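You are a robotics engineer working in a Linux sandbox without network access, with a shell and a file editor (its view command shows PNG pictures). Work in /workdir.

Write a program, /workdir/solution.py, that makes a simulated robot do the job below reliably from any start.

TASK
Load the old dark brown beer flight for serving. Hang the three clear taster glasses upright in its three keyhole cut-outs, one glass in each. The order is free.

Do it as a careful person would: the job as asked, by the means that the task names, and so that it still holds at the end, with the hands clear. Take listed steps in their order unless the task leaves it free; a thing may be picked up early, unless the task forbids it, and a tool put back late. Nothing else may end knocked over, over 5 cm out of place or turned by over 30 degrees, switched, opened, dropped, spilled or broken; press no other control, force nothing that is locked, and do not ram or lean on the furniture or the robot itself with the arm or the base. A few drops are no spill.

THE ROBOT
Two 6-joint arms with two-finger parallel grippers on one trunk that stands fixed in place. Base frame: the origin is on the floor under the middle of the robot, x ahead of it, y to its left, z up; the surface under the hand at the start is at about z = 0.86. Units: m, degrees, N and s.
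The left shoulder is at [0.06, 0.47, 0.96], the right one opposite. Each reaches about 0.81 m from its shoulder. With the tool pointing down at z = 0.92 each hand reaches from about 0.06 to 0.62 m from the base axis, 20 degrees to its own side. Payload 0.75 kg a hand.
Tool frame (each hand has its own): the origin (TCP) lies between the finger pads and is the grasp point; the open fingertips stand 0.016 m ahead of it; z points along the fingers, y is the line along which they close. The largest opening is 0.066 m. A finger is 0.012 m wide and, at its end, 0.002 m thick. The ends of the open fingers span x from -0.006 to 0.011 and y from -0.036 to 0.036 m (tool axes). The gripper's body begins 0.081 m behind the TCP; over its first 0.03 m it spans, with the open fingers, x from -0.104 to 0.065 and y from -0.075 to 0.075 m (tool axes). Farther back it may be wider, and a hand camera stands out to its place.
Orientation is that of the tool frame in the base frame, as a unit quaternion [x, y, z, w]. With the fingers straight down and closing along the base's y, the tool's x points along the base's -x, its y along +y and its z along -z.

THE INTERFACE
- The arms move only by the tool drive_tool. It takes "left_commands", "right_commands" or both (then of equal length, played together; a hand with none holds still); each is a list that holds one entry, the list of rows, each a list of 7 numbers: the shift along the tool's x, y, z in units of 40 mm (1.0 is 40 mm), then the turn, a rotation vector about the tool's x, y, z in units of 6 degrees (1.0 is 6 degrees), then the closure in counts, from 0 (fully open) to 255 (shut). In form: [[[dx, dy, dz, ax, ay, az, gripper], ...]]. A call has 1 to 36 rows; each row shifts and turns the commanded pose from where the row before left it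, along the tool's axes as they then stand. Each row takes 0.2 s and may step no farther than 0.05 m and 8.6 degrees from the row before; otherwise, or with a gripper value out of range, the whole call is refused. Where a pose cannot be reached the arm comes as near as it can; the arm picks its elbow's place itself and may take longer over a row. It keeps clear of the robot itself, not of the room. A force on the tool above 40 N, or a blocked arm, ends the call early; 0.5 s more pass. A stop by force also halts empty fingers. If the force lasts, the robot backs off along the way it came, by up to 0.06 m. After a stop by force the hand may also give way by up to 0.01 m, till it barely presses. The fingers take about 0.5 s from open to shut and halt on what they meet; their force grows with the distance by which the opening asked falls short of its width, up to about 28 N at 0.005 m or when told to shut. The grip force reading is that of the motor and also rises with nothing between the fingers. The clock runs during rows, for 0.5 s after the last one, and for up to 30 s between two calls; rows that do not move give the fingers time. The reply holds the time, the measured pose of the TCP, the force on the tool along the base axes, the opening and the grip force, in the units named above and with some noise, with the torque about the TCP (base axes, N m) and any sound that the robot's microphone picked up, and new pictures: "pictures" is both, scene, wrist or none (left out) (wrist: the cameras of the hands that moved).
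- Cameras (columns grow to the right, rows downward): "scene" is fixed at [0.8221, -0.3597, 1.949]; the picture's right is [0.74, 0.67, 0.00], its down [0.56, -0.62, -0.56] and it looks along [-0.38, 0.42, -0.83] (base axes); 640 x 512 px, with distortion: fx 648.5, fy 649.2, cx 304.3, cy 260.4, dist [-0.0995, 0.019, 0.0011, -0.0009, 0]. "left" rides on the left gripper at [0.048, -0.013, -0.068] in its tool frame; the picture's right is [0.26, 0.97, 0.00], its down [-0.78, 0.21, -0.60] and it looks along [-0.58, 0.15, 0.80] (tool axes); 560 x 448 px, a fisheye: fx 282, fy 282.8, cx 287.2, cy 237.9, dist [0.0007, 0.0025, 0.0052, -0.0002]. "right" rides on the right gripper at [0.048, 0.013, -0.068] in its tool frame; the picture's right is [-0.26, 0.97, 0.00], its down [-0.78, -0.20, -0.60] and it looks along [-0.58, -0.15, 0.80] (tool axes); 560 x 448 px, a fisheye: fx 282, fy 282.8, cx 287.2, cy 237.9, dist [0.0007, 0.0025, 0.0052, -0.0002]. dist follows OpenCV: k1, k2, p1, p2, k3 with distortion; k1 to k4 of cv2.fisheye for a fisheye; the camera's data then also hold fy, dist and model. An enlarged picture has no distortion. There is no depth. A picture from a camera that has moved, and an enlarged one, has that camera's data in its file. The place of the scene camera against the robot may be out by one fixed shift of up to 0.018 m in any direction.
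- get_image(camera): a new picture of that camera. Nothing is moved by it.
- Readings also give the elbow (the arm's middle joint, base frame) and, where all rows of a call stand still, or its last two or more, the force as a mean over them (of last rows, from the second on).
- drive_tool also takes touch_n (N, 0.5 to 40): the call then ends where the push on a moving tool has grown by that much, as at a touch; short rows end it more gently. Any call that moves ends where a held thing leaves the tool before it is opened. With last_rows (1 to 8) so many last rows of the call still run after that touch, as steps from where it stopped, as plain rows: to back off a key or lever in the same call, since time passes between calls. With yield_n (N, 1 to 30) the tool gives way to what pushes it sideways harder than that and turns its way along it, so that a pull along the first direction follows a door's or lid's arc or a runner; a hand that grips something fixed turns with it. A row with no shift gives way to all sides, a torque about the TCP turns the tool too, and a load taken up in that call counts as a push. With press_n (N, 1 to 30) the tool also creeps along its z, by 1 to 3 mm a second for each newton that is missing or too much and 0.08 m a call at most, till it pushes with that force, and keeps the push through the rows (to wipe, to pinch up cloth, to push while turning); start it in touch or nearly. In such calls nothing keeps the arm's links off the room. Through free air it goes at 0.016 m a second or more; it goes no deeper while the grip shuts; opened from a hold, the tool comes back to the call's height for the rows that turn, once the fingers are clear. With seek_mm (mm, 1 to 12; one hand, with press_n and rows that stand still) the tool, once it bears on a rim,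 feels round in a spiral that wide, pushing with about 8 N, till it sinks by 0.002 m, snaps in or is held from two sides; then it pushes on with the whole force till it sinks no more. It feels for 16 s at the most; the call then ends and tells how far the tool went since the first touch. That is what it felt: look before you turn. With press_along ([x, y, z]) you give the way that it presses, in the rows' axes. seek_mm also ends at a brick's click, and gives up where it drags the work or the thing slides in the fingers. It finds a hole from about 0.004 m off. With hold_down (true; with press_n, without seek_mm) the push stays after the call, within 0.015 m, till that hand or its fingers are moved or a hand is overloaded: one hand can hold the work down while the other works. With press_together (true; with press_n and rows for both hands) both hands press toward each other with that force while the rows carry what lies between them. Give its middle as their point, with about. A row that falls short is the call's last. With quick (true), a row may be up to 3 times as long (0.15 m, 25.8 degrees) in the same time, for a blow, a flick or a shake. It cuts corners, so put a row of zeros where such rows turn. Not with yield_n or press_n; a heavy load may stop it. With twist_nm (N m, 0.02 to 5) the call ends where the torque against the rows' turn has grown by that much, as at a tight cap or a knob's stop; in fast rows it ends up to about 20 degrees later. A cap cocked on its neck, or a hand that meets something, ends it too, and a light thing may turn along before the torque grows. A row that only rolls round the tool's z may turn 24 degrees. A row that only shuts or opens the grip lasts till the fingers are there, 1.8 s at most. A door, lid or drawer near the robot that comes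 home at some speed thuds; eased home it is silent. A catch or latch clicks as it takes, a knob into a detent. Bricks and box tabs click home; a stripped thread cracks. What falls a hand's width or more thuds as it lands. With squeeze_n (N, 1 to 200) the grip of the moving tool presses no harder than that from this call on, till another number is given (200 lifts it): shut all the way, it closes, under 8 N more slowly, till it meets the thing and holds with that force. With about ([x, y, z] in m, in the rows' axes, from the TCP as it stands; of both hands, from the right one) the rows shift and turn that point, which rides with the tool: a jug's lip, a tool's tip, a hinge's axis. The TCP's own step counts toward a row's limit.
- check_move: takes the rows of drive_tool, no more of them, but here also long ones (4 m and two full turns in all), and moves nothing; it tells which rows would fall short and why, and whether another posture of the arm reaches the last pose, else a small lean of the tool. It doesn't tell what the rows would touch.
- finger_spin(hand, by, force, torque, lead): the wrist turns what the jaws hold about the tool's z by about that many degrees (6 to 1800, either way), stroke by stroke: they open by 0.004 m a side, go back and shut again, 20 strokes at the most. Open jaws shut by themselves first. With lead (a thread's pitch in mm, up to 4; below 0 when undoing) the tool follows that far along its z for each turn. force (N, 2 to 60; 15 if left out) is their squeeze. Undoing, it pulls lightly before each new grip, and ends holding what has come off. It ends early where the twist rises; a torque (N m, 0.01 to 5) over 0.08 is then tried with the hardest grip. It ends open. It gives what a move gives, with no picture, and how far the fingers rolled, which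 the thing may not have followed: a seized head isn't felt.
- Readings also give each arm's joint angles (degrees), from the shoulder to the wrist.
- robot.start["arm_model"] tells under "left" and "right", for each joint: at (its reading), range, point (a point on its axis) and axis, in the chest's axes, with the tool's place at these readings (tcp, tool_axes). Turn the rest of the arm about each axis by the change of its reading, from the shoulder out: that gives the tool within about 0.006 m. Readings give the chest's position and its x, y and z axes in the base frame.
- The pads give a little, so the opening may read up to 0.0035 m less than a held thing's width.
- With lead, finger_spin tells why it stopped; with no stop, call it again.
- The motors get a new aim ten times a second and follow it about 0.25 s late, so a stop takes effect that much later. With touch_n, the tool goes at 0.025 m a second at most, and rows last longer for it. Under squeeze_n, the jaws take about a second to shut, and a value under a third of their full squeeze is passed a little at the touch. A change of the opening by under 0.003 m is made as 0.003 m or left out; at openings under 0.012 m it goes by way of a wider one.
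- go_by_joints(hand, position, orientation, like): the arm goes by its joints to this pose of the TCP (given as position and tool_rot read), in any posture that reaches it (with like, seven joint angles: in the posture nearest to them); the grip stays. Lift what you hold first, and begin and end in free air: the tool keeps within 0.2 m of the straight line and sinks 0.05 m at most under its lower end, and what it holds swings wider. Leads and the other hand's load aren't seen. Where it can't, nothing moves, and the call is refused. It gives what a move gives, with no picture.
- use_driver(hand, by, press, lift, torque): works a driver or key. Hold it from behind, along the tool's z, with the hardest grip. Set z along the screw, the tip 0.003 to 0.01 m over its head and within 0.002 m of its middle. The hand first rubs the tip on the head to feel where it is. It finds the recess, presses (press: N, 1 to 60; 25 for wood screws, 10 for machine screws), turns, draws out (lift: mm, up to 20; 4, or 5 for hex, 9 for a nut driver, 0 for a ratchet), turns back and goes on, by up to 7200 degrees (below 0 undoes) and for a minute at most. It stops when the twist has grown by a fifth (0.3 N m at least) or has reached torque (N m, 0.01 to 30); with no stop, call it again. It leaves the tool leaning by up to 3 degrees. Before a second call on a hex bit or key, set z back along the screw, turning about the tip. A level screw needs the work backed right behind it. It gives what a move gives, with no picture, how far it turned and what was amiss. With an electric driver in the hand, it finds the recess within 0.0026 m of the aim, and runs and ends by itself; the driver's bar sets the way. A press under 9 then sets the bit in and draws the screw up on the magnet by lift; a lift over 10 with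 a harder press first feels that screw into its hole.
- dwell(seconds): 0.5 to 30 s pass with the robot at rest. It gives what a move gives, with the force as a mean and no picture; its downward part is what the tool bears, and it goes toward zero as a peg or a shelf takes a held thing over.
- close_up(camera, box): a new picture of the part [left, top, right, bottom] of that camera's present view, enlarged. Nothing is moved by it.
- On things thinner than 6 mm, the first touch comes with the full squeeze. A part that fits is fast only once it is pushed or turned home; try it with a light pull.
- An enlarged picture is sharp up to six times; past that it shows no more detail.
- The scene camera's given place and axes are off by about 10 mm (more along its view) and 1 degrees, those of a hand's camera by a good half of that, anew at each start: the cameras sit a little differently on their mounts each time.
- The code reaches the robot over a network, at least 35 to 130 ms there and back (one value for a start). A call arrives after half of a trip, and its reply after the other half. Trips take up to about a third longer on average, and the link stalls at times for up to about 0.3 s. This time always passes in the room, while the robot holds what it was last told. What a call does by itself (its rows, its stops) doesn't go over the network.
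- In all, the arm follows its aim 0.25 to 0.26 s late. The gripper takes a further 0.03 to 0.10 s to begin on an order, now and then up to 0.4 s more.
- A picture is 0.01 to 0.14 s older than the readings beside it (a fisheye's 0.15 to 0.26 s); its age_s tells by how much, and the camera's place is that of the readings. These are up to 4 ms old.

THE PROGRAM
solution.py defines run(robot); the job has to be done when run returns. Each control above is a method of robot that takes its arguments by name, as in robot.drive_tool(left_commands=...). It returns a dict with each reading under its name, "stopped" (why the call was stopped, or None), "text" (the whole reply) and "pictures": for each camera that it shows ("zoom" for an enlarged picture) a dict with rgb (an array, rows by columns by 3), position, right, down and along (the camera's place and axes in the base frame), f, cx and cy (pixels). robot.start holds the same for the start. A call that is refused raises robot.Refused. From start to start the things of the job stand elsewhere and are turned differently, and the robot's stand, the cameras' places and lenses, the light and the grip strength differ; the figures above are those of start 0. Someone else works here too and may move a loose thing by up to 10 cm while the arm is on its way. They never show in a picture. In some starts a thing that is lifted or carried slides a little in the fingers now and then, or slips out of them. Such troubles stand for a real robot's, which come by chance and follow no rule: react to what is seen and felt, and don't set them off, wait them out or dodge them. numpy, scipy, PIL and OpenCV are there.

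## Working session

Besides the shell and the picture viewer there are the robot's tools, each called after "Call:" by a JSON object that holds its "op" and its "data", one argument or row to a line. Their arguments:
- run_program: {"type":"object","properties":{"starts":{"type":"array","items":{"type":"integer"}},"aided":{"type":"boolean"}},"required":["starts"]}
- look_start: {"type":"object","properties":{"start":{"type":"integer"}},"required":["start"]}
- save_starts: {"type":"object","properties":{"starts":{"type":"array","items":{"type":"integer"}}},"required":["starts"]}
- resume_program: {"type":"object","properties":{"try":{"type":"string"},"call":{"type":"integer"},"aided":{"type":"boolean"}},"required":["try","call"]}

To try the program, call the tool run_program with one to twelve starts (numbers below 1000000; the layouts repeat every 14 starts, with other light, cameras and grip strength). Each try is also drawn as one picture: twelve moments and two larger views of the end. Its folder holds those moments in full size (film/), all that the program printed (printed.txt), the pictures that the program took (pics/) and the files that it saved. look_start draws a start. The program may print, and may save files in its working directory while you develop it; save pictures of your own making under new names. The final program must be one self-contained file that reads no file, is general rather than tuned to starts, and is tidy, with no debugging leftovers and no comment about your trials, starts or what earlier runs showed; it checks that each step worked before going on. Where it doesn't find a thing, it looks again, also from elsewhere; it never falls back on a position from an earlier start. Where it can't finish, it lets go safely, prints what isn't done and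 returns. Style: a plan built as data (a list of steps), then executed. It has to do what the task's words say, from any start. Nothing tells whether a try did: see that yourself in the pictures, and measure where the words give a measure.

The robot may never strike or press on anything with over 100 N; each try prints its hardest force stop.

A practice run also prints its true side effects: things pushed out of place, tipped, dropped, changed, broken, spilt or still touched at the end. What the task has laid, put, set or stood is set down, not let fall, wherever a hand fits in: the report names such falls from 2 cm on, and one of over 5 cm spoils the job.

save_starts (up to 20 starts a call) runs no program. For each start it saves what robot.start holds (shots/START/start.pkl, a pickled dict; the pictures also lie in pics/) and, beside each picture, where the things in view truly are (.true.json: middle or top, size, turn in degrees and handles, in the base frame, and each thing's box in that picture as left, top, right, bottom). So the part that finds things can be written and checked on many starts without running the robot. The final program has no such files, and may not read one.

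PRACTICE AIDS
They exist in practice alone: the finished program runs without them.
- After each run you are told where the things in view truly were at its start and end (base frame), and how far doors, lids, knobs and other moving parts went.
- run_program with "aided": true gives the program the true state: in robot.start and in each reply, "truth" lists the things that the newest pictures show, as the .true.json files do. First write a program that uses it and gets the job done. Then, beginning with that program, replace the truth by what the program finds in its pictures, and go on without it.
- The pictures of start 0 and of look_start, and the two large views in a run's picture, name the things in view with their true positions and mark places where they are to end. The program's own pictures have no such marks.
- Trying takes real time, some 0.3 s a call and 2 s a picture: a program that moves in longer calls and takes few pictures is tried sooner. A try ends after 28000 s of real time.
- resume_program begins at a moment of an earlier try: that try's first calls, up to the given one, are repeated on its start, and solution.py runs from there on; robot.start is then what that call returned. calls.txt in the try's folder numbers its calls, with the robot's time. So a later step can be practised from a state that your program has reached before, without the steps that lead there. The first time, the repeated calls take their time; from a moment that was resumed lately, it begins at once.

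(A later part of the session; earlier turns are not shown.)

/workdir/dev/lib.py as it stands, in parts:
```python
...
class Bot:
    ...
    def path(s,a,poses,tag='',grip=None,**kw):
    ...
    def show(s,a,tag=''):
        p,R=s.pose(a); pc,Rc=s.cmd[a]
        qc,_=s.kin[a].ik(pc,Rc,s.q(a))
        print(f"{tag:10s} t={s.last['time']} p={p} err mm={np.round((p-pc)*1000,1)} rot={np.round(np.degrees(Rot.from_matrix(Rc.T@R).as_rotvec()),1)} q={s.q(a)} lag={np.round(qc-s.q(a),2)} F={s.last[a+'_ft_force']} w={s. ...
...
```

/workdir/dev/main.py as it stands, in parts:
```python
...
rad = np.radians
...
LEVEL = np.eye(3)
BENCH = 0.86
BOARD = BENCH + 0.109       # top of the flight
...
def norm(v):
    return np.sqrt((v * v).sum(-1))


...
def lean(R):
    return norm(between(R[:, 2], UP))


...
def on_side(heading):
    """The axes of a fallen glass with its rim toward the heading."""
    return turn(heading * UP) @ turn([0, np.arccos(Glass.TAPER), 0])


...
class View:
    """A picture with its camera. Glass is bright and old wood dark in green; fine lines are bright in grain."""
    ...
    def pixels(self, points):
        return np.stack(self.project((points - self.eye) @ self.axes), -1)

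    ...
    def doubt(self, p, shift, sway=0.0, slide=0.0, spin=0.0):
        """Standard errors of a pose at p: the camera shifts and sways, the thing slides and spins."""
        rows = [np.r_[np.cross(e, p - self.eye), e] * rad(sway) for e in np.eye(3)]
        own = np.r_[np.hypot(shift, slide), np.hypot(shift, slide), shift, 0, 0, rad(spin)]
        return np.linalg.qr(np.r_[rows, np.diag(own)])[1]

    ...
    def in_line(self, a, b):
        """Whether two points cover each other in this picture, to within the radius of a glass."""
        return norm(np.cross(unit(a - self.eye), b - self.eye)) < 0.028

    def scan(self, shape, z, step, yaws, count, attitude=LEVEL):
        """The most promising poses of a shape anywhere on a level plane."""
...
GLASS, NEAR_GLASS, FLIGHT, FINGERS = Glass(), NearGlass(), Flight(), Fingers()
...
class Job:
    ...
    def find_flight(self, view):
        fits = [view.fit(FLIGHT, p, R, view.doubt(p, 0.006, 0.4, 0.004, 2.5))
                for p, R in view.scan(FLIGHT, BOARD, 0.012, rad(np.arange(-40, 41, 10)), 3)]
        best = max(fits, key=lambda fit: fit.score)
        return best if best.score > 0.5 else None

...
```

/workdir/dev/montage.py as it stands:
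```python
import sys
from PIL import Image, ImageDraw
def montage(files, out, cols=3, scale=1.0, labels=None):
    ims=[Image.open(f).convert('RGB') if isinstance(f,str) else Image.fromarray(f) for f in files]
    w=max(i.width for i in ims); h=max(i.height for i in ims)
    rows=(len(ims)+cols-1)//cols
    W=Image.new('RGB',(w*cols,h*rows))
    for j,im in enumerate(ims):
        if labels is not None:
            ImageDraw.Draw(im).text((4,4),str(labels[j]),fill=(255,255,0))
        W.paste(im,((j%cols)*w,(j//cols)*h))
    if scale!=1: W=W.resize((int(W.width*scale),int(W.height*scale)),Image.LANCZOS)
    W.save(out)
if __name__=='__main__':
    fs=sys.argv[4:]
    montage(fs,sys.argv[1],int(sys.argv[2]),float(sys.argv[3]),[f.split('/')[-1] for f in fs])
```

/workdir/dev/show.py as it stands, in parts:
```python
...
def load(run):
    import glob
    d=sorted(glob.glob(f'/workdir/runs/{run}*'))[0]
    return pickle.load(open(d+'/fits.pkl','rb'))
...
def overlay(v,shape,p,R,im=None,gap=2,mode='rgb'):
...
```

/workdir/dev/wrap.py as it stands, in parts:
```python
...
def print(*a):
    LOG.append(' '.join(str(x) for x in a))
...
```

Call:
{"op": "run_program", "data": {
  "starts": [2000,2001,2002,2003,2004,2005,2006,2007,2008,2009,2010,2011]
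}}

```text
start 2000: the program ran to its end; ended at 446 s after 209 calls; force stops 0; side effects: none; picture: runs/028_start2000/film.png
truly, at the start (base frame, m): taster glass middle [0.441, 0.289, 0.913], turned -132.0 degrees; old beer flight first keyhole top [0.552, 0.14, 0.906], turned -90.0 degrees; taster glass middle [0.305, 0.064, 0.913], turned -28.0 degrees; old beer flight second keyhole top [0.552, 0.05, 0.906], turned -90.0 degrees; taster glass middle [0.344, -0.17, 0.913], turned -167.0 degrees; old beer flight third keyhole top [0.551, -0.04, 0.906], turned -90.0 degrees; work light button middle [0.46, 0.368, 1.153], slid to -0.0 (shut 0.0, open 0.002); grimy carriage bolt middle [0.527, 0.185, 0.917], turned -90.0 degrees; small-headed carriage bolt middle [0.525, -0.083, 0.917], turned -90.0 degrees; old beer flight middle [0.583, 0.05, 0.959], turned -90.0 degrees; grimy carriage bolt middle [0.643, 0.183, 0.917], turned -90.0 degrees; grimy carriage bolt middle [0.641, -0.075, 0.917], turned -90.0 degrees; top tool drawer middle [0.402, 0.019, 0.713], slid to 0.0 (shut 0.0, open 0.36)
truly, at the end (base frame, m): taster glass middle [0.553, 0.14, 0.961], turned 4.0 degrees; old beer flight first keyhole top [0.553, 0.14, 0.906], turned -90.0 degrees; taster glass middle [0.552, 0.05, 0.963], turned -165.0 degrees; old beer flight second keyhole top [0.552, 0.05, 0.906], turned -90.0 degrees; taster glass middle [0.55, -0.04, 0.961], turned 177.0 degrees; old beer flight third keyhole top [0.551, -0.04, 0.906], turned -90.0 degrees
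truly, parts that move: work light button slides from 0 (shut) to 2 (open) mm: -0 at the start, -0 to -0 on the way, -0 at the end; top tool drawer slides from 0 (shut) to 360 (open) mm: 0 at the start, 0 to 0 on the way, 0 at the end; top supply drawer slides from 0 (shut) to 360 (open) mm: 0 at the start, 0 to 0 on the way, 0 at the end; first toolbox latch turns from 0 (shut) to 80 (open) degrees: -0 at the start, -0 to -0 on the way, -0 at the end; second toolbox latch turns from 0 (shut) to 80 (open) degrees: -0 at the start, -0 to -0 on the way, -0 at the end; toolbox handle turns from 0 (shut) to 90 (open) degrees: -0 at the start, -0 to -0 on the way, -0 at the end; toolbox lid turns from 0 (shut) to 100 (open) degrees: -0 at the start, -0 to -0 on the way, -0 at the end
Done: a glass hangs in each of the three keyholes.

start 2001: the program ran to its end; ended at 561 s after 284 calls; force stops 0; side effects: none; picture: runs/028_start2001/film.png
truly, at the start (base frame, m): taster glass middle [0.325, 0.212, 0.913], turned 118.0 degrees; old beer flight first keyhole top [0.602, 0.19, 0.906], turned -90.0 degrees; taster glass middle [0.333, -0.087, 0.913], turned 167.0 degrees; old beer flight second keyhole top [0.602, 0.1, 0.906], turned -90.0 degrees; taster glass middle [0.505, -0.168, 0.913], turned 109.0 degrees; old beer flight third keyhole top [0.601, 0.01, 0.906], turned -90.0 degrees; small-headed carriage bolt middle [0.575, -0.033, 0.917], turned -90.0 degrees; grimy carriage bolt middle [0.577, 0.235, 0.917], turned -90.0 degrees; old beer flight middle [0.633, 0.1, 0.959], turned -90.0 degrees; top tool drawer middle [0.452, 0.069, 0.713], slid to 0.0 (shut 0.0, open 0.36)
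truly, at the end (base frame, m): taster glass middle [0.6, 0.19, 0.963], turned 145.0 degrees; old beer flight first keyhole top [0.602, 0.19, 0.906], turned -90.0 degrees; taster glass middle [0.601, 0.099, 0.96], turned -153.0 degrees; old beer flight second keyhole top [0.602, 0.099, 0.906], turned -90.0 degrees; taster glass middle [0.601, 0.009, 0.963], turned 116.0 degrees; old beer flight third keyhole top [0.601, 0.009, 0.906], turned -90.0 degrees
truly, parts that move: top tool drawer slides from 0 (shut) to 360 (open) mm: 0 at the start, 0 to 0 on the way, 0 at the end; top supply drawer slides from 0 (shut) to 360 (open) mm: 0 at the start, 0 to 0 on the way, 0 at the end; work light button slides from 0 (shut) to 2 (open) mm: -0 at the start, -0 to -0 on the way, -0 at the end; first toolbox latch turns from 0 (shut) to 80 (open) degrees: -0 at the start, -0 to -0 on the way, -0 at the end; second toolbox latch turns from 0 (shut) to 80 (open) degrees: -0 at the start, -0 to -0 on the way, -0 at the end; toolbox handle turns from 0 (shut) to 90 (open) degrees: -0 at the start, -0 to -0 on the way, -0 at the end; toolbox lid turns from 0 (shut) to 100 (open) degrees: -0 at the start, -0 to -0 on the way, -0 at the end; computer power button slides from 0 (shut) to 2 (open) mm: -0 at the start, -0 to -0 on the way, -0 at the end
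Looking again, because the glass has slid in the fingers.
Done: a glass hangs in each of the three keyholes.

start 2002: the program ran to its end; ended at 515 s after 224 calls; force stops 0; side effects: none; picture: runs/028_start2002/film.png
truly, at the start (base frame, m): taster glass middle [0.443, 0.336, 0.913], turned 38.0 degrees; old beer flight first keyhole top [0.602, 0.19, 0.906], turned -90.0 degrees; taster glass middle [0.394, 0.067, 0.913], turned 132.0 degrees; old beer flight second keyhole top [0.602, 0.1, 0.906], turned -90.0 degrees; taster glass middle [0.457, -0.13, 0.913], turned -159.0 degrees; old beer flight third keyhole top [0.601, 0.01, 0.906], turned -90.0 degrees; work light button middle [0.51, 0.418, 1.153], slid to -0.0 (shut 0.0, open 0.002); small-headed carriage bolt middle [0.575, -0.033, 0.917], turned -90.0 degrees; grimy carriage bolt middle [0.577, 0.234, 0.917], turned -90.0 degrees; old beer flight middle [0.633, 0.1, 0.959], turned -90.0 degrees; top tool drawer middle [0.452, 0.069, 0.713], slid to 0.0 (shut 0.0, open 0.36); grimy carriage bolt middle [0.691, -0.025, 0.917], turned -90.0 degrees
truly, at the end (base frame, m): taster glass middle [0.6, 0.189, 0.963], turned 34.0 degrees; old beer flight first keyhole top [0.602, 0.189, 0.906], turned -90.0 degrees; taster glass middle [0.601, 0.099, 0.962], turned -134.0 degrees; old beer flight second keyhole top [0.601, 0.099, 0.906], turned -90.0 degrees; taster glass middle [0.6, 0.009, 0.962], turned 149.0 degrees; old beer flight third keyhole top [0.601, 0.009, 0.906], turned -90.0 degrees
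truly, parts that move: work light button slides from 0 (shut) to 2 (open) mm: -0 at the start, -0 to -0 on the way, -0 at the end; top tool drawer slides from 0 (shut) to 360 (open) mm: 0 at the start, 0 to 0 on the way, 0 at the end; top supply drawer slides from 0 (shut) to 360 (open) mm: 0 at the start, 0 to 0 on the way, 0 at the end; first toolbox latch turns from 0 (shut) to 80 (open) degrees: -0 at the start, -0 to -0 on the way, -0 at the end; second toolbox latch turns from 0 (shut) to 80 (open) degrees: -0 at the start, -0 to -0 on the way, -0 at the end; toolbox handle turns from 0 (shut) to 90 (open) degrees: -0 at the start, -0 to -0 on the way, -0 at the end; toolbox lid turns from 0 (shut) to 100 (open) degrees: -0 at the start, -0 to -0 on the way, -0 at the end
Looking again, because the glass is not where it was.
Done: a glass hangs in each of the three keyholes.

start 2003: the program ran to its end; ended at 491 s after 190 calls; force stops 0; side effects: none; picture: runs/028_start2003/film.png
truly, at the start (base frame, m): taster glass middle [0.35, 0.194, 0.913], turned -177.0 degrees; old beer flight first keyhole top [0.552, 0.24, 0.906], turned -90.0 degrees; taster glass middle [0.414, -0.008, 0.913], turned 177.0 degrees; old beer flight second keyhole top [0.552, 0.15, 0.906], turned -90.0 degrees; taster glass middle [0.406, -0.144, 0.913], turned -101.0 degrees; grimy carriage bolt middle [0.527, 0.284, 0.917], turned -90.0 degrees; small-headed carriage bolt middle [0.525, 0.017, 0.917], turned -90.0 degrees; old beer flight middle [0.583, 0.15, 0.959], turned -90.0 degrees; grimy carriage bolt middle [0.643, 0.283, 0.917], turned -90.0 degrees; top tool drawer middle [0.402, 0.119, 0.713], slid to 0.0 (shut 0.0, open 0.36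); grimy carriage bolt middle [0.641, 0.025, 0.917], turned -90.0 degrees; oak flight board middle [0.58, -0.35, 0.975], turned -90.0 degrees; first toolbox latch middle [0.756, 0.212, 0.958], turned to -0.0 degrees (shut 0.0, open 80.0); assembly cradle middle [0.58, -0.35, 0.912], turned -90.0 degrees
truly, at the end (base frame, m): taster glass middle [0.548, 0.24, 0.964], turned 166.0 degrees; old beer flight first keyhole top [0.551, 0.24, 0.906], turned -90.0 degrees; taster glass middle [0.35, 0.194, 0.913], turned -177.0 degrees; old beer flight second keyhole top [0.551, 0.15, 0.906], turned -90.0 degrees; taster glass middle [0.55, 0.06, 0.96], turned -75.0 degrees; old beer flight third keyhole top [0.551, 0.06, 0.906], turned -90.0 degrees
truly, parts that move: top tool drawer slides from 0 (shut) to 360 (open) mm: 0 at the start, 0 to 0 on the way, 0 at the end; first toolbox latch turns from 0 (shut) to 80 (open) degrees: -0 at the start, -0 to -0 on the way, -0 at the end; top supply drawer slides from 0 (shut) to 360 (open) mm: 0 at the start, 0 to 0 on the way, 0 at the end; work light button slides from 0 (shut) to 2 (open) mm: -0 at the start, -0 to -0 on the way, -0 at the end; second toolbox latch turns from 0 (shut) to 80 (open) degrees: -0 at the start, -0 to -0 on the way, -0 at the end; toolbox handle turns from 0 (shut) to 90 (open) degrees: -0 at the start, -0 to -0 on the way, -0 at the end; toolbox lid turns from 0 (shut) to 100 (open) degrees: -0 at the start, -0 to -0 on the way, -0 at the end
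Looking again, because the glass is not where it was.
Looking again, because the glass is not where it was.
Looking again, because the glass is not where it was.
Looking again, because the glass is not where it was.
Looking again, because something has been moved.
Looking again, because no glass was found that an arm can bring to a free keyhole.
Looking again, because no glass was found that an arm can bring to a free keyhole.
Looking again, because no glass was found that an arm can bring to a free keyhole.
Not done: 1 of the three keyholes got no glass.

start 2004: the program ran to its end; ended at 460 s after 217 calls; force stops 0; side effects: none; picture: runs/028_start2004/film.png
truly, at the start (base frame, m): taster glass middle [0.418, 0.3, 0.913], turned 177.0 degrees; old beer flight first keyhole top [0.552, 0.14, 0.906], turned -90.0 degrees; taster glass middle [0.284, 0.005, 0.913], turned 82.0 degrees; old beer flight second keyhole top [0.552, 0.05, 0.906], turned -90.0 degrees; taster glass middle [0.403, -0.218, 0.913], turned -111.0 degrees; old beer flight third keyhole top [0.551, -0.04, 0.906], turned -90.0 degrees; grimy carriage bolt middle [0.527, 0.185, 0.917], turned -90.0 degrees; small-headed carriage bolt middle [0.525, -0.083, 0.917], turned -90.0 degrees; old beer flight middle [0.583, 0.05, 0.959], turned -90.0 degrees; grimy carriage bolt middle [0.643, 0.183, 0.917], turned -90.0 degrees; grimy carriage bolt middle [0.641, -0.075, 0.917], turned -90.0 degrees
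truly, at the end (base frame, m): taster glass middle [0.552, 0.14, 0.963], turned 119.0 degrees; old beer flight first keyhole top [0.552, 0.14, 0.906], turned -90.0 degrees; taster glass middle [0.552, 0.05, 0.963], turned 168.0 degrees; old beer flight second keyhole top [0.552, 0.05, 0.906], turned -90.0 degrees; taster glass middle [0.551, -0.04, 0.962], turned -111.0 degrees; old beer flight third keyhole top [0.551, -0.04, 0.906], turned -90.0 degrees
truly, parts that move: top tool drawer slides from 0 (shut) to 360 (open) mm: 0 at the start, 0 to 0 on the way, 0 at the end; work light button slides from 0 (shut) to 2 (open) mm: -0 at the start, -0 to -0 on the way, -0 at the end; first toolbox latch turns from 0 (shut) to 80 (open) degrees: -0 at the start, -0 to -0 on the way, -0 at the end; computer power button slides from 0 (shut) to 2 (open) mm: -0 at the start, -0 to -0 on the way, -0 at the end; second toolbox latch turns from 0 (shut) to 80 (open) degrees: -0 at the start, -0 to -0 on the way, -0 at the end; toolbox handle turns from 0 (shut) to 90 (open) degrees: -0 at the start, -0 to -0 on the way, -0 at the end; toolbox lid turns from 0 (shut) to 100 (open) degrees: -0 at the start, -0 to -0 on the way, -0 at the end
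Done: a glass hangs in each of the three keyholes.

start 2005: the program ran to its end; ended at 510 s after 257 calls; force stops 0; side effects: none; picture: runs/028_start2005/film.png
truly, at the start (base frame, m): taster glass middle [0.447, 0.275, 0.913], turned -80.0 degrees; old beer flight first keyhole top [0.602, 0.19, 0.906], turned -90.0 degrees; taster glass middle [0.346, -0.038, 0.913], turned -55.0 degrees; old beer flight second keyhole top [0.602, 0.1, 0.906], turned -90.0 degrees; taster glass middle [0.424, -0.195, 0.913], turned -130.0 degrees; old beer flight third keyhole top [0.601, 0.01, 0.906], turned -90.0 degrees; grimy carriage bolt middle [0.577, 0.234, 0.917], turned -90.0 degrees; small-headed carriage bolt middle [0.575, -0.033, 0.917], turned -90.0 degrees; old beer flight middle [0.633, 0.1, 0.959], turned -90.0 degrees; grimy carriage bolt middle [0.693, 0.233, 0.917], turned -90.0 degrees; top tool drawer middle [0.452, 0.069, 0.713], slid to 0.0 (shut 0.0, open 0.36)
truly, at the end (base frame, m): taster glass middle [0.601, 0.19, 0.96], turned -27.0 degrees; old beer flight first keyhole top [0.602, 0.19, 0.906], turned -90.0 degrees; taster glass middle [0.602, 0.1, 0.961], turned -81.0 degrees; old beer flight second keyhole top [0.602, 0.1, 0.906], turned -90.0 degrees; taster glass middle [0.601, 0.01, 0.963], turned -163.0 degrees; old beer flight third keyhole top [0.601, 0.01, 0.906], turned -90.0 degrees
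truly, parts that move: top tool drawer slides from 0 (shut) to 360 (open) mm: 0 at the start, 0 to 0 on the way, 0 at the end; top supply drawer slides from 0 (shut) to 360 (open) mm: 0 at the start, 0 to 0 on the way, 0 at the end; first toolbox latch turns from 0 (shut) to 80 (open) degrees: -0 at the start, -0 to -0 on the way, -0 at the end; work light button slides from 0 (shut) to 2 (open) mm: -0 at the start, -0 to -0 on the way, -0 at the end; second toolbox latch turns from 0 (shut) to 80 (open) degrees: -0 at the start, -0 to -0 on the way, -0 at the end; toolbox handle turns from 0 (shut) to 90 (open) degrees: -0 at the start, -0 to -0 on the way, -0 at the end; toolbox lid turns from 0 (shut) to 100 (open) degrees: -0 at the start, -0 to -0 on the way, -0 at the end
Done: a glass hangs in each of the three keyholes.

start 2006: the program ran to its end; ended at 709 s after 301 calls; force stops 0; side effects: none; picture: runs/028_start2006/film.png
truly, at the start (base frame, m): taster glass middle [0.482, 0.034, 0.913], turned -177.0 degrees; taster glass middle [0.424, -0.151, 0.913], turned -141.0 degrees; taster glass middle [0.673, -0.205, 0.913], turned -58.0 degrees; old beer flight third keyhole top [0.651, -0.04, 0.906], turned -90.0 degrees; small-headed carriage bolt middle [0.625, -0.083, 0.917], turned -90.0 degrees; work light button middle [0.56, 0.368, 1.153], slid to -0.0 (shut 0.0, open 0.002)
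truly, at the end (base frame, m): taster glass middle [0.653, 0.138, 0.963], turned -110.0 degrees; old beer flight first keyhole top [0.653, 0.138, 0.906], turned -89.0 degrees; taster glass middle [0.654, 0.047, 0.961], turned -131.0 degrees; old beer flight second keyhole top [0.654, 0.047, 0.906], turned -89.0 degrees; taster glass middle [0.655, -0.043, 0.963], turned -34.0 degrees; old beer flight third keyhole top [0.655, -0.043, 0.906], turned -89.0 degrees
truly, parts that move: work light button slides from 0 (shut) to 2 (open) mm: -0 at the start, -0 to -0 on the way, -0 at the end; top tool drawer slides from 0 (shut) to 360 (open) mm: 0 at the start, 0 to 0 on the way, 0 at the end; first toolbox latch turns from 0 (shut) to 80 (open) degrees: -0 at the start, -0 to -0 on the way, -0 at the end; second toolbox latch turns from 0 (shut) to 80 (open) degrees: -0 at the start, -0 to -0 on the way, -0 at the end; toolbox handle turns from 0 (shut) to 90 (open) degrees: -0 at the start, -0 to -0 on the way, -0 at the end; toolbox lid turns from 0 (shut) to 100 (open) degrees: -0 at the start, -0 to -0 on the way, -0 at the end; computer power button slides from 0 (shut) to 2 (open) mm: -0 at the start, -0 to -0 on the way, -0 at the end
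Looking again, because the glass is not where it was.
Done: a glass hangs in each of the three keyholes.

start 2007: the program ran to its end; ended at 447 s after 201 calls; force stops 0; side effects: none; picture: runs/028_start2007/film.png
truly, at the start (base frame, m): taster glass middle [0.508, 0.336, 0.913], turned -26.0 degrees; taster glass middle [0.415, 0.034, 0.913], turned 57.0 degrees; taster glass middle [0.416, -0.205, 0.913], turned 69.0 degrees; old beer flight third keyhole top [0.601, 0.01, 0.906], turned -90.0 degrees; small-headed carriage bolt middle [0.575, -0.033, 0.917], turned -90.0 degrees; work light button middle [0.51, 0.418, 1.153], slid to -0.0 (shut 0.0, open 0.002); old beer flight middle [0.633, 0.1, 0.959], turned -90.0 degrees; top tool drawer middle [0.452, 0.069, 0.713], slid to 0.0 (shut 0.0, open 0.36)
truly, at the end (base frame, m): taster glass middle [0.602, 0.19, 0.963], turned -36.0 degrees; old beer flight first keyhole top [0.602, 0.19, 0.906], turned -90.0 degrees; taster glass middle [0.601, 0.1, 0.96], turned 76.0 degrees; old beer flight second keyhole top [0.602, 0.1, 0.906], turned -90.0 degrees; taster glass middle [0.601, 0.01, 0.963], turned 12.0 degrees; old beer flight third keyhole top [0.601, 0.01, 0.906], turned -90.0 degrees
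truly, parts that move: work light button slides from 0 (shut) to 2 (open) mm: -0 at the start, -0 to -0 on the way, -0 at the end; top tool drawer slides from 0 (shut) to 360 (open) mm: 0 at the start, 0 to 0 on the way, 0 at the end; top supply drawer slides from 0 (shut) to 360 (open) mm: 0 at the start, 0 to 0 on the way, 0 at the end; first toolbox latch turns from 0 (shut) to 80 (open) degrees: -0 at the start, -0 to -0 on the way, -0 at the end; second toolbox latch turns from 0 (shut) to 80 (open) degrees: -0 at the start, -0 to -0 on the way, -0 at the end; middle tool drawer slides from 0 (shut) to 360 (open) mm: 0 at the start, 0 to 0 on the way, 0 at the end; toolbox handle turns from 0 (shut) to 90 (open) degrees: -0 at the start, -0 to -0 on the way, -0 at the end; toolbox lid turns from 0 (shut) to 100 (open) degrees: -0 at the start, -0 to -0 on the way, -0 at the end
Done: a glass hangs in each of the three keyholes.

start 2008: the program ran to its end; ended at 441 s after 207 calls; force stops 0; side effects: none; picture: runs/028_start2008/film.png
truly, at the start (base frame, m): taster glass middle [0.353, 0.251, 0.913], turned 91.0 degrees; old beer flight first keyhole top [0.602, 0.14, 0.906], turned -90.0 degrees; taster glass middle [0.405, -0.016, 0.913], turned 45.0 degrees; old beer flight second keyhole top [0.602, 0.05, 0.906], turned -90.0 degrees; taster glass middle [0.425, -0.202, 0.913], turned -117.0 degrees; old beer flight third keyhole top [0.601, -0.04, 0.906], turned -90.0 degrees; small-headed carriage bolt middle [0.575, -0.083, 0.917], turned -90.0 degrees; grimy carriage bolt middle [0.577, 0.185, 0.917], turned -90.0 degrees; old beer flight middle [0.633, 0.05, 0.959], turned -90.0 degrees; top tool drawer middle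 [0.452, 0.019, 0.713], slid to 0.0 (shut 0.0, open 0.36)
truly, at the end (base frame, m): taster glass middle [0.602, 0.14, 0.963], turned 69.0 degrees; old beer flight first keyhole top [0.602, 0.14, 0.906], turned -90.0 degrees; taster glass middle [0.602, 0.049, 0.963], turned 95.0 degrees; old beer flight second keyhole top [0.602, 0.05, 0.906], turned -90.0 degrees; taster glass middle [0.601, -0.04, 0.96], turned -103.0 degrees; old beer flight third keyhole top [0.601, -0.04, 0.906], turned -90.0 degrees
truly, parts that move: top tool drawer slides from 0 (shut) to 360 (open) mm: 0 at the start, 0 to 0 on the way, 0 at the end; top supply drawer slides from 0 (shut) to 360 (open) mm: 0 at the start, 0 to 0 on the way, 0 at the end; work light button slides from 0 (shut) to 2 (open) mm: -0 at the start, -0 to -0 on the way, -0 at the end; first toolbox latch turns from 0 (shut) to 80 (open) degrees: -0 at the start, -0 to -0 on the way, -0 at the end; second toolbox latch turns from 0 (shut) to 80 (open) degrees: -0 at the start, -0 to -0 on the way, -0 at the end; toolbox handle turns from 0 (shut) to 90 (open) degrees: -0 at the start, -0 to -0 on the way, -0 at the end; toolbox lid turns from 0 (shut) to 100 (open) degrees: -0 at the start, -0 to -0 on the way, -0 at the end
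Done: a glass hangs in each of the three keyholes.

start 2009: the program ran to its end; ended at 487 s after 217 calls; force stops 0; side effects: none; picture: runs/028_start2009/film.png
truly, at the start (base frame, m): taster glass middle [0.44, 0.32, 0.913], turned 103.0 degrees; old beer flight first keyhole top [0.602, 0.19, 0.906], turned -90.0 degrees; taster glass middle [0.405, -0.122, 0.913], turned -68.0 degrees; old beer flight second keyhole top [0.602, 0.1, 0.906], turned -90.0 degrees; taster glass middle [0.526, -0.172, 0.913], turned -44.0 degrees; old beer flight third keyhole top [0.601, 0.01, 0.906], turned -90.0 degrees; small-headed carriage bolt middle [0.575, -0.033, 0.917], turned -90.0 degrees; grimy carriage bolt middle [0.577, 0.234, 0.917], turned -90.0 degrees; old beer flight middle [0.633, 0.1, 0.959], turned -90.0 degrees; top tool drawer middle [0.452, 0.069, 0.713], slid to 0.0 (shut 0.0, open 0.36); grimy carriage bolt middle [0.691, -0.025, 0.917], turned -90.0 degrees
truly, at the end (base frame, m): taster glass middle [0.602, 0.19, 0.959], turned 103.0 degrees; old beer flight first keyhole top [0.603, 0.19, 0.906], turned -90.0 degrees; taster glass middle [0.602, 0.1, 0.963], turned -39.0 degrees; old beer flight second keyhole top [0.602, 0.1, 0.906], turned -90.0 degrees; taster glass middle [0.601, 0.01, 0.963], turned -34.0 degrees; old beer flight third keyhole top [0.601, 0.01, 0.906], turned -90.0 degrees
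truly, parts that move: top tool drawer slides from 0 (shut) to 360 (open) mm: 0 at the start, 0 to 0 on the way, 0 at the end; top supply drawer slides from 0 (shut) to 360 (open) mm: 0 at the start, 0 to 0 on the way, 0 at the end; second toolbox latch turns from 0 (shut) to 80 (open) degrees: -0 at the start, -0 to -0 on the way, -0 at the end; first toolbox latch turns from 0 (shut) to 80 (open) degrees: -0 at the start, -0 to -0 on the way, -0 at the end; toolbox handle turns from 0 (shut) to 90 (open) degrees: -0 at the start, -0 to -0 on the way, -0 at the end; toolbox lid turns from 0 (shut) to 100 (open) degrees: -0 at the start, -0 to -0 on the way, -0 at the end; work light button slides from 0 (shut) to 2 (open) mm: -0 at the start, -0 to -0 on the way, -0 at the end
Looking again, because the glass is not where it was.
Done: a glass hangs in each of the three keyholes.

start 2010: the program ran to its end; ended at 490 s after 233 calls; force stops 0; side effects: none; picture: runs/028_start2010/film.png
truly, at the start (base frame, m): taster glass middle [0.364, 0.184, 0.913], turned -37.0 degrees; old beer flight first keyhole top [0.602, 0.19, 0.906], turned -90.0 degrees; taster glass middle [0.338, 0.076, 0.913], turned 121.0 degrees; old beer flight second keyhole top [0.602, 0.1, 0.906], turned -90.0 degrees; taster glass middle [0.382, -0.083, 0.913], turned 75.0 degrees; old beer flight third keyhole top [0.601, 0.01, 0.906], turned -90.0 degrees; work light button middle [0.51, 0.418, 1.153], slid to -0.0 (shut 0.0, open 0.002); grimy carriage bolt middle [0.577, 0.234, 0.917], turned -90.0 degrees; small-headed carriage bolt middle [0.575, -0.033, 0.917], turned -90.0 degrees; old beer flight middle [0.633, 0.1, 0.959], turned -90.0 degrees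; grimy carriage bolt middle [0.693, 0.233, 0.917], turned -90.0 degrees; top tool drawer middle [0.452, 0.069, 0.713], slid to 0.0 (shut 0.0, open 0.36); grimy carriage bolt middle [0.691, -0.025, 0.917], turned -90.0 degrees
truly, at the end (base frame, m): taster glass middle [0.6, 0.19, 0.963], turned 112.0 degrees; old beer flight first keyhole top [0.602, 0.19, 0.906], turned -90.0 degrees; taster glass middle [0.601, 0.1, 0.963], turned 138.0 degrees; old beer flight second keyhole top [0.601, 0.1, 0.906], turned -90.0 degrees; taster glass middle [0.6, 0.01, 0.96], turned 2.0 degrees; old beer flight third keyhole top [0.6, 0.01, 0.906], turned -90.0 degrees
truly, parts that move: work light button slides from 0 (shut) to 2 (open) mm: -0 at the start, -0 to -0 on the way, -0 at the end; top tool drawer slides from 0 (shut) to 360 (open) mm: 0 at the start, 0 to 0 on the way, 0 at the end; top supply drawer slides from 0 (shut) to 360 (open) mm: 0 at the start, 0 to 0 on the way, 0 at the end; first toolbox latch turns from 0 (shut) to 80 (open) degrees: -0 at the start, -0 to -0 on the way, -0 at the end; second toolbox latch turns from 0 (shut) to 80 (open) degrees: -0 at the start, -0 to -0 on the way, -0 at the end; toolbox handle turns from 0 (shut) to 90 (open) degrees: -0 at the start, -0 to -0 on the way, -0 at the end; toolbox lid turns from 0 (shut) to 100 (open) degrees: -0 at the start, -0 to -0 on the way, -0 at the end
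Done: a glass hangs in each of the three keyholes.

start 2011: the program ran to its end; ended at 624 s after 278 calls; force stops 0; side effects: none; picture: runs/028_start2011/film.png
truly, at the start (base frame, m): taster glass middle [0.421, 0.355, 0.913], turned -115.0 degrees; old beer flight first keyhole top [0.602, 0.24, 0.906], turned -90.0 degrees; taster glass middle [0.393, 0.137, 0.913], turned -82.0 degrees; old beer flight second keyhole top [0.602, 0.15, 0.906], turned -90.0 degrees; taster glass middle [0.484, -0.03, 0.913], turned 0.0 degrees; old beer flight third keyhole top [0.601, 0.06, 0.906], turned -90.0 degrees; grimy carriage bolt middle [0.577, 0.285, 0.917], turned -90.0 degrees; old beer flight middle [0.633, 0.15, 0.959], turned -90.0 degrees; small-headed carriage bolt middle [0.575, 0.017, 0.917], turned -90.0 degrees; grimy carriage bolt middle [0.693, 0.283, 0.917], turned -90.0 degrees; top tool drawer middle [0.452, 0.119, 0.713], slid to 0.0 (shut 0.0, open 0.36); grimy carriage bolt middle [0.691, 0.025, 0.917], turned -90.0 degrees; first toolbox latch middle [0.806, 0.212, 0.958], turned to -0.0 degrees (shut 0.0, open 80.0)
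truly, at the end (base frame, m): taster glass middle [0.601, 0.24, 0.963], turned -116.0 degrees; old beer flight first keyhole top [0.602, 0.24, 0.906], turned -90.0 degrees; taster glass middle [0.602, 0.15, 0.964], turned -63.0 degrees; old beer flight second keyhole top [0.601, 0.15, 0.906], turned -90.0 degrees; taster glass middle [0.6, 0.06, 0.963], turned 16.0 degrees; old beer flight third keyhole top [0.601, 0.06, 0.906], turned -90.0 degrees
truly, parts that move: top tool drawer slides from 0 (shut) to 360 (open) mm: 0 at the start, 0 to 0 on the way, 0 at the end; first toolbox latch turns from 0 (shut) to 80 (open) degrees: -0 at the start, -0 to -0 on the way, -0 at the end; top supply drawer slides from 0 (shut) to 360 (open) mm: 0 at the start, 0 to 0 on the way, 0 at the end; second toolbox latch turns from 0 (shut) to 80 (open) degrees: -0 at the start, -0 to -0 on the way, -0 at the end; middle tool drawer slides from 0 (shut) to 360 (open) mm: 0 at the start, 0 to 0 on the way, 0 at the end; work light button slides from 0 (shut) to 2 (open) mm: -0 at the start, -0 to -0 on the way, -0 at the end; toolbox handle turns from 0 (shut) to 90 (open) degrees: -0 at the start, -0 to -0 on the way, -0 at the end; toolbox lid turns from 0 (shut) to 100 (open) degrees: -0 at the start, -0 to -0 on the way, -0 at the end
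Looking again, because the glass has slid in the fingers.
Done: a glass hangs in each of the three keyholes.
```

```bash
cd /workdir; ls runs/028_start2003/pics | grep -E "scene|zoom" | grep png | head -30 | tr '\n' ' '; echo; cat runs/028_start2003/pics/$(ls runs/028_start2003/pics | grep -E "scene.json" | head -1); echo; cat runs/028_start2003/pics/$(ls runs/028_start2003/pics | grep -E "zoom.json" | head -1); echo; sed -n 15,40p runs/028_start2003/calls.txt | tr '\n' ';'; ls start0 start0/pics
```

```text
000_scene.png 007_scene.png 024_scene.png 025_zoom.png 027_zoom.png 028_zoom.png 038_scene.png 039_zoom.png 041_zoom.png 042_zoom.png 050_scene.png 051_zoom.png 053_zoom.png 054_zoom.png 062_scene.png 063_zoom.png 065_zoom.png 066_zoom.png 077_scene.png 078_zoom.png 080_zoom.png 081_zoom.png 114_scene.png 148_scene.png 149_zoom.png 150_zoom.png 151_scene.png 152_zoom.png 153_zoom.png 187_scene.png 
{"position": [0.3016, -0.5535, 1.5301], "right": [0.998, -0.0633, 0.0], "down": [-0.0393, -0.6194, -0.7841], "along": [0.0496, 0.7825, -0.6207], "f": 598.1, "cx": 304.3, "cy": 260.4, "fy": 598.8, "dist": [-0.0995, 0.019, 0.0011, -0.0009, 0], "model": "radial", "age_s": 0.047}
{"position": [0.3016, -0.5535, 1.5301], "right": [0.998, -0.0633, 0.0], "down": [-0.0393, -0.6194, -0.7841], "along": [0.0496, 0.7825, -0.6207], "f": 2849.1, "cx": 268.6, "cy": 260.4, "age_s": 0.08}
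15 49.5 s get_image;16 58.1 s drive_tool;17 60.2 s drive_tool;18 60.3 s get_image;19 71.5 s close_up;20 72.1 s close_up;21 72.6 s close_up;22 80.0 s drive_tool;23 85.0 s drive_tool;24 85.2 s get_image;25 90.8 s drive_tool;26 97.2 s drive_tool;27 97.4 s get_image;28 108.9 s close_up;29 109.4 s close_up;30 109.9 s close_up;31 116.8 s drive_tool;32 121.8 s drive_tool;33 122.0 s get_image;34 127.4 s drive_tool;35 134.1 s drive_tool;36 134.2 s get_image;37 145.2 s close_up;38 145.8 s close_up;39 146.3 s close_up;40 153.7 s drive_tool;start0:
pics

start0/pics:
000_left.json
000_left.png
000_right.json
000_right.png
000_scene.json
000_scene.png
```

View /workdir/runs/028_start2003/film.png

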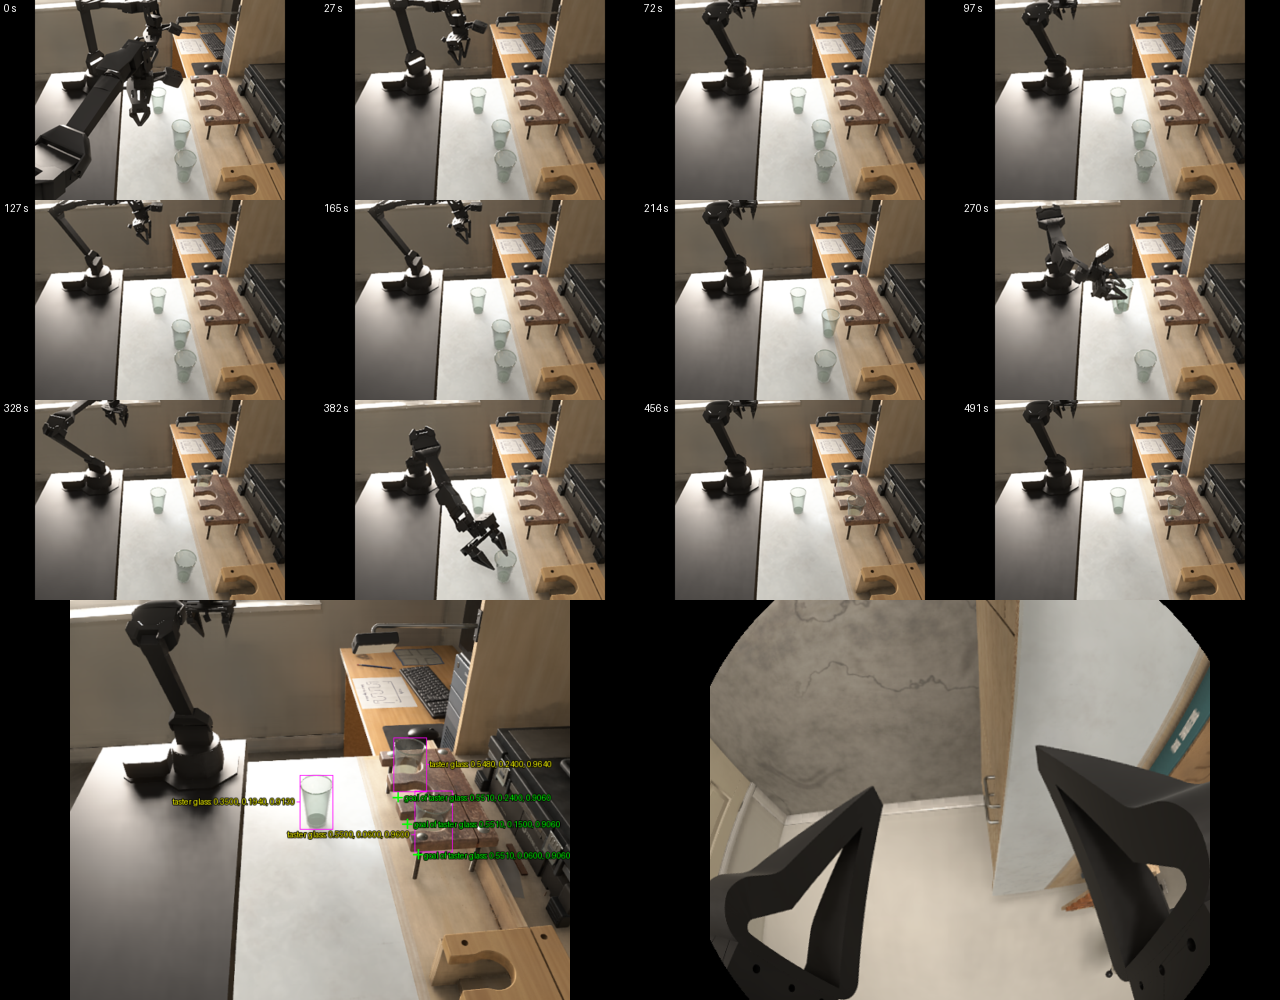

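```bash
cd /workdir; cat > dev/t2003.py <<'E'
import sys,json,glob; sys.path.insert(0,'dev')
from main import *
import show
from montage import montage
from PIL import Image
np.set_printoptions(precision=3,suppress=True)
def pic(f):
    d=json.load(open(f+'.json')); d={k:np.array(v) if isinstance(v,list) else v for k,v in d.items()}; d['rgb']=np.array(Image.open(f+'.png').convert('RGB')); return d
D='runs/028_start2003/pics/'
v=View(pic(D+'007_scene'),np.zeros(3)); job=Job.__new__(Job); f=job.find_flight(v); shift=np.array([0.552,0.15,BOARD])-f.p; print('shift',shift)
v=View(pic(D+'024_scene'),shift); c=np.array([0.35,0.194,0.91]); ims=[]
for p,R in [*v.scan(GLASS, BENCH, 0.005, [0.0], 8),*v.scan(GLASS, BENCH + GLASS.OUTSIDE, 0.008, rad(np.arange(0, 360, 10)), 8, on_side(0.0))]:
    fit=v.fit(GLASS,p,R,v.doubt(p,0.006,0.35,0.002,4)); m=fit.p+0.05*fit.R[:,2]
    if not v.in_line(m,c): continue
    stands=lean(fit.R)<rad(45); print('stands' if stands else 'lies',fit.p,round(fit.score,3),end=' | ')
    for z in ('025','027','028'):
        w=View(pic(D+z+'_zoom'),shift); uv=w.pixels(c)
        if norm(uv-w.size/2)>100: continue
        q=np.r_[fit.p[:2],BENCH+GLASS.OUTSIDE*(not stands)]
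        g=w.fit(GLASS,q,LEVEL if stands else fit.R,w.doubt(q,0.006,0.35,0,2),3); print(z,g.p,round(g.score,3)); ims.append((stands,g.score,show.overlay(w,GLASS,g.p,g.R,gap=3)))
a=[max((i for i in ims if i[0]==s),key=lambda i:i[1]) for s in (True,False)]
montage([i[2] for i in a],'/tmp/m.png',2,1.0,[f'stands={i[0]} {i[1]:.2f}' for i in a])
E
python dev/t2003.py
```

```text
shift [-0.016 -0.021 -0.009]
stands [0.352 0.199 0.853] 0.783 | 025 [0.354 0.205 0.849] 0.846
lies [0.35  0.162 0.893] 0.784 | 025 [0.353 0.176 0.882] 0.607
```

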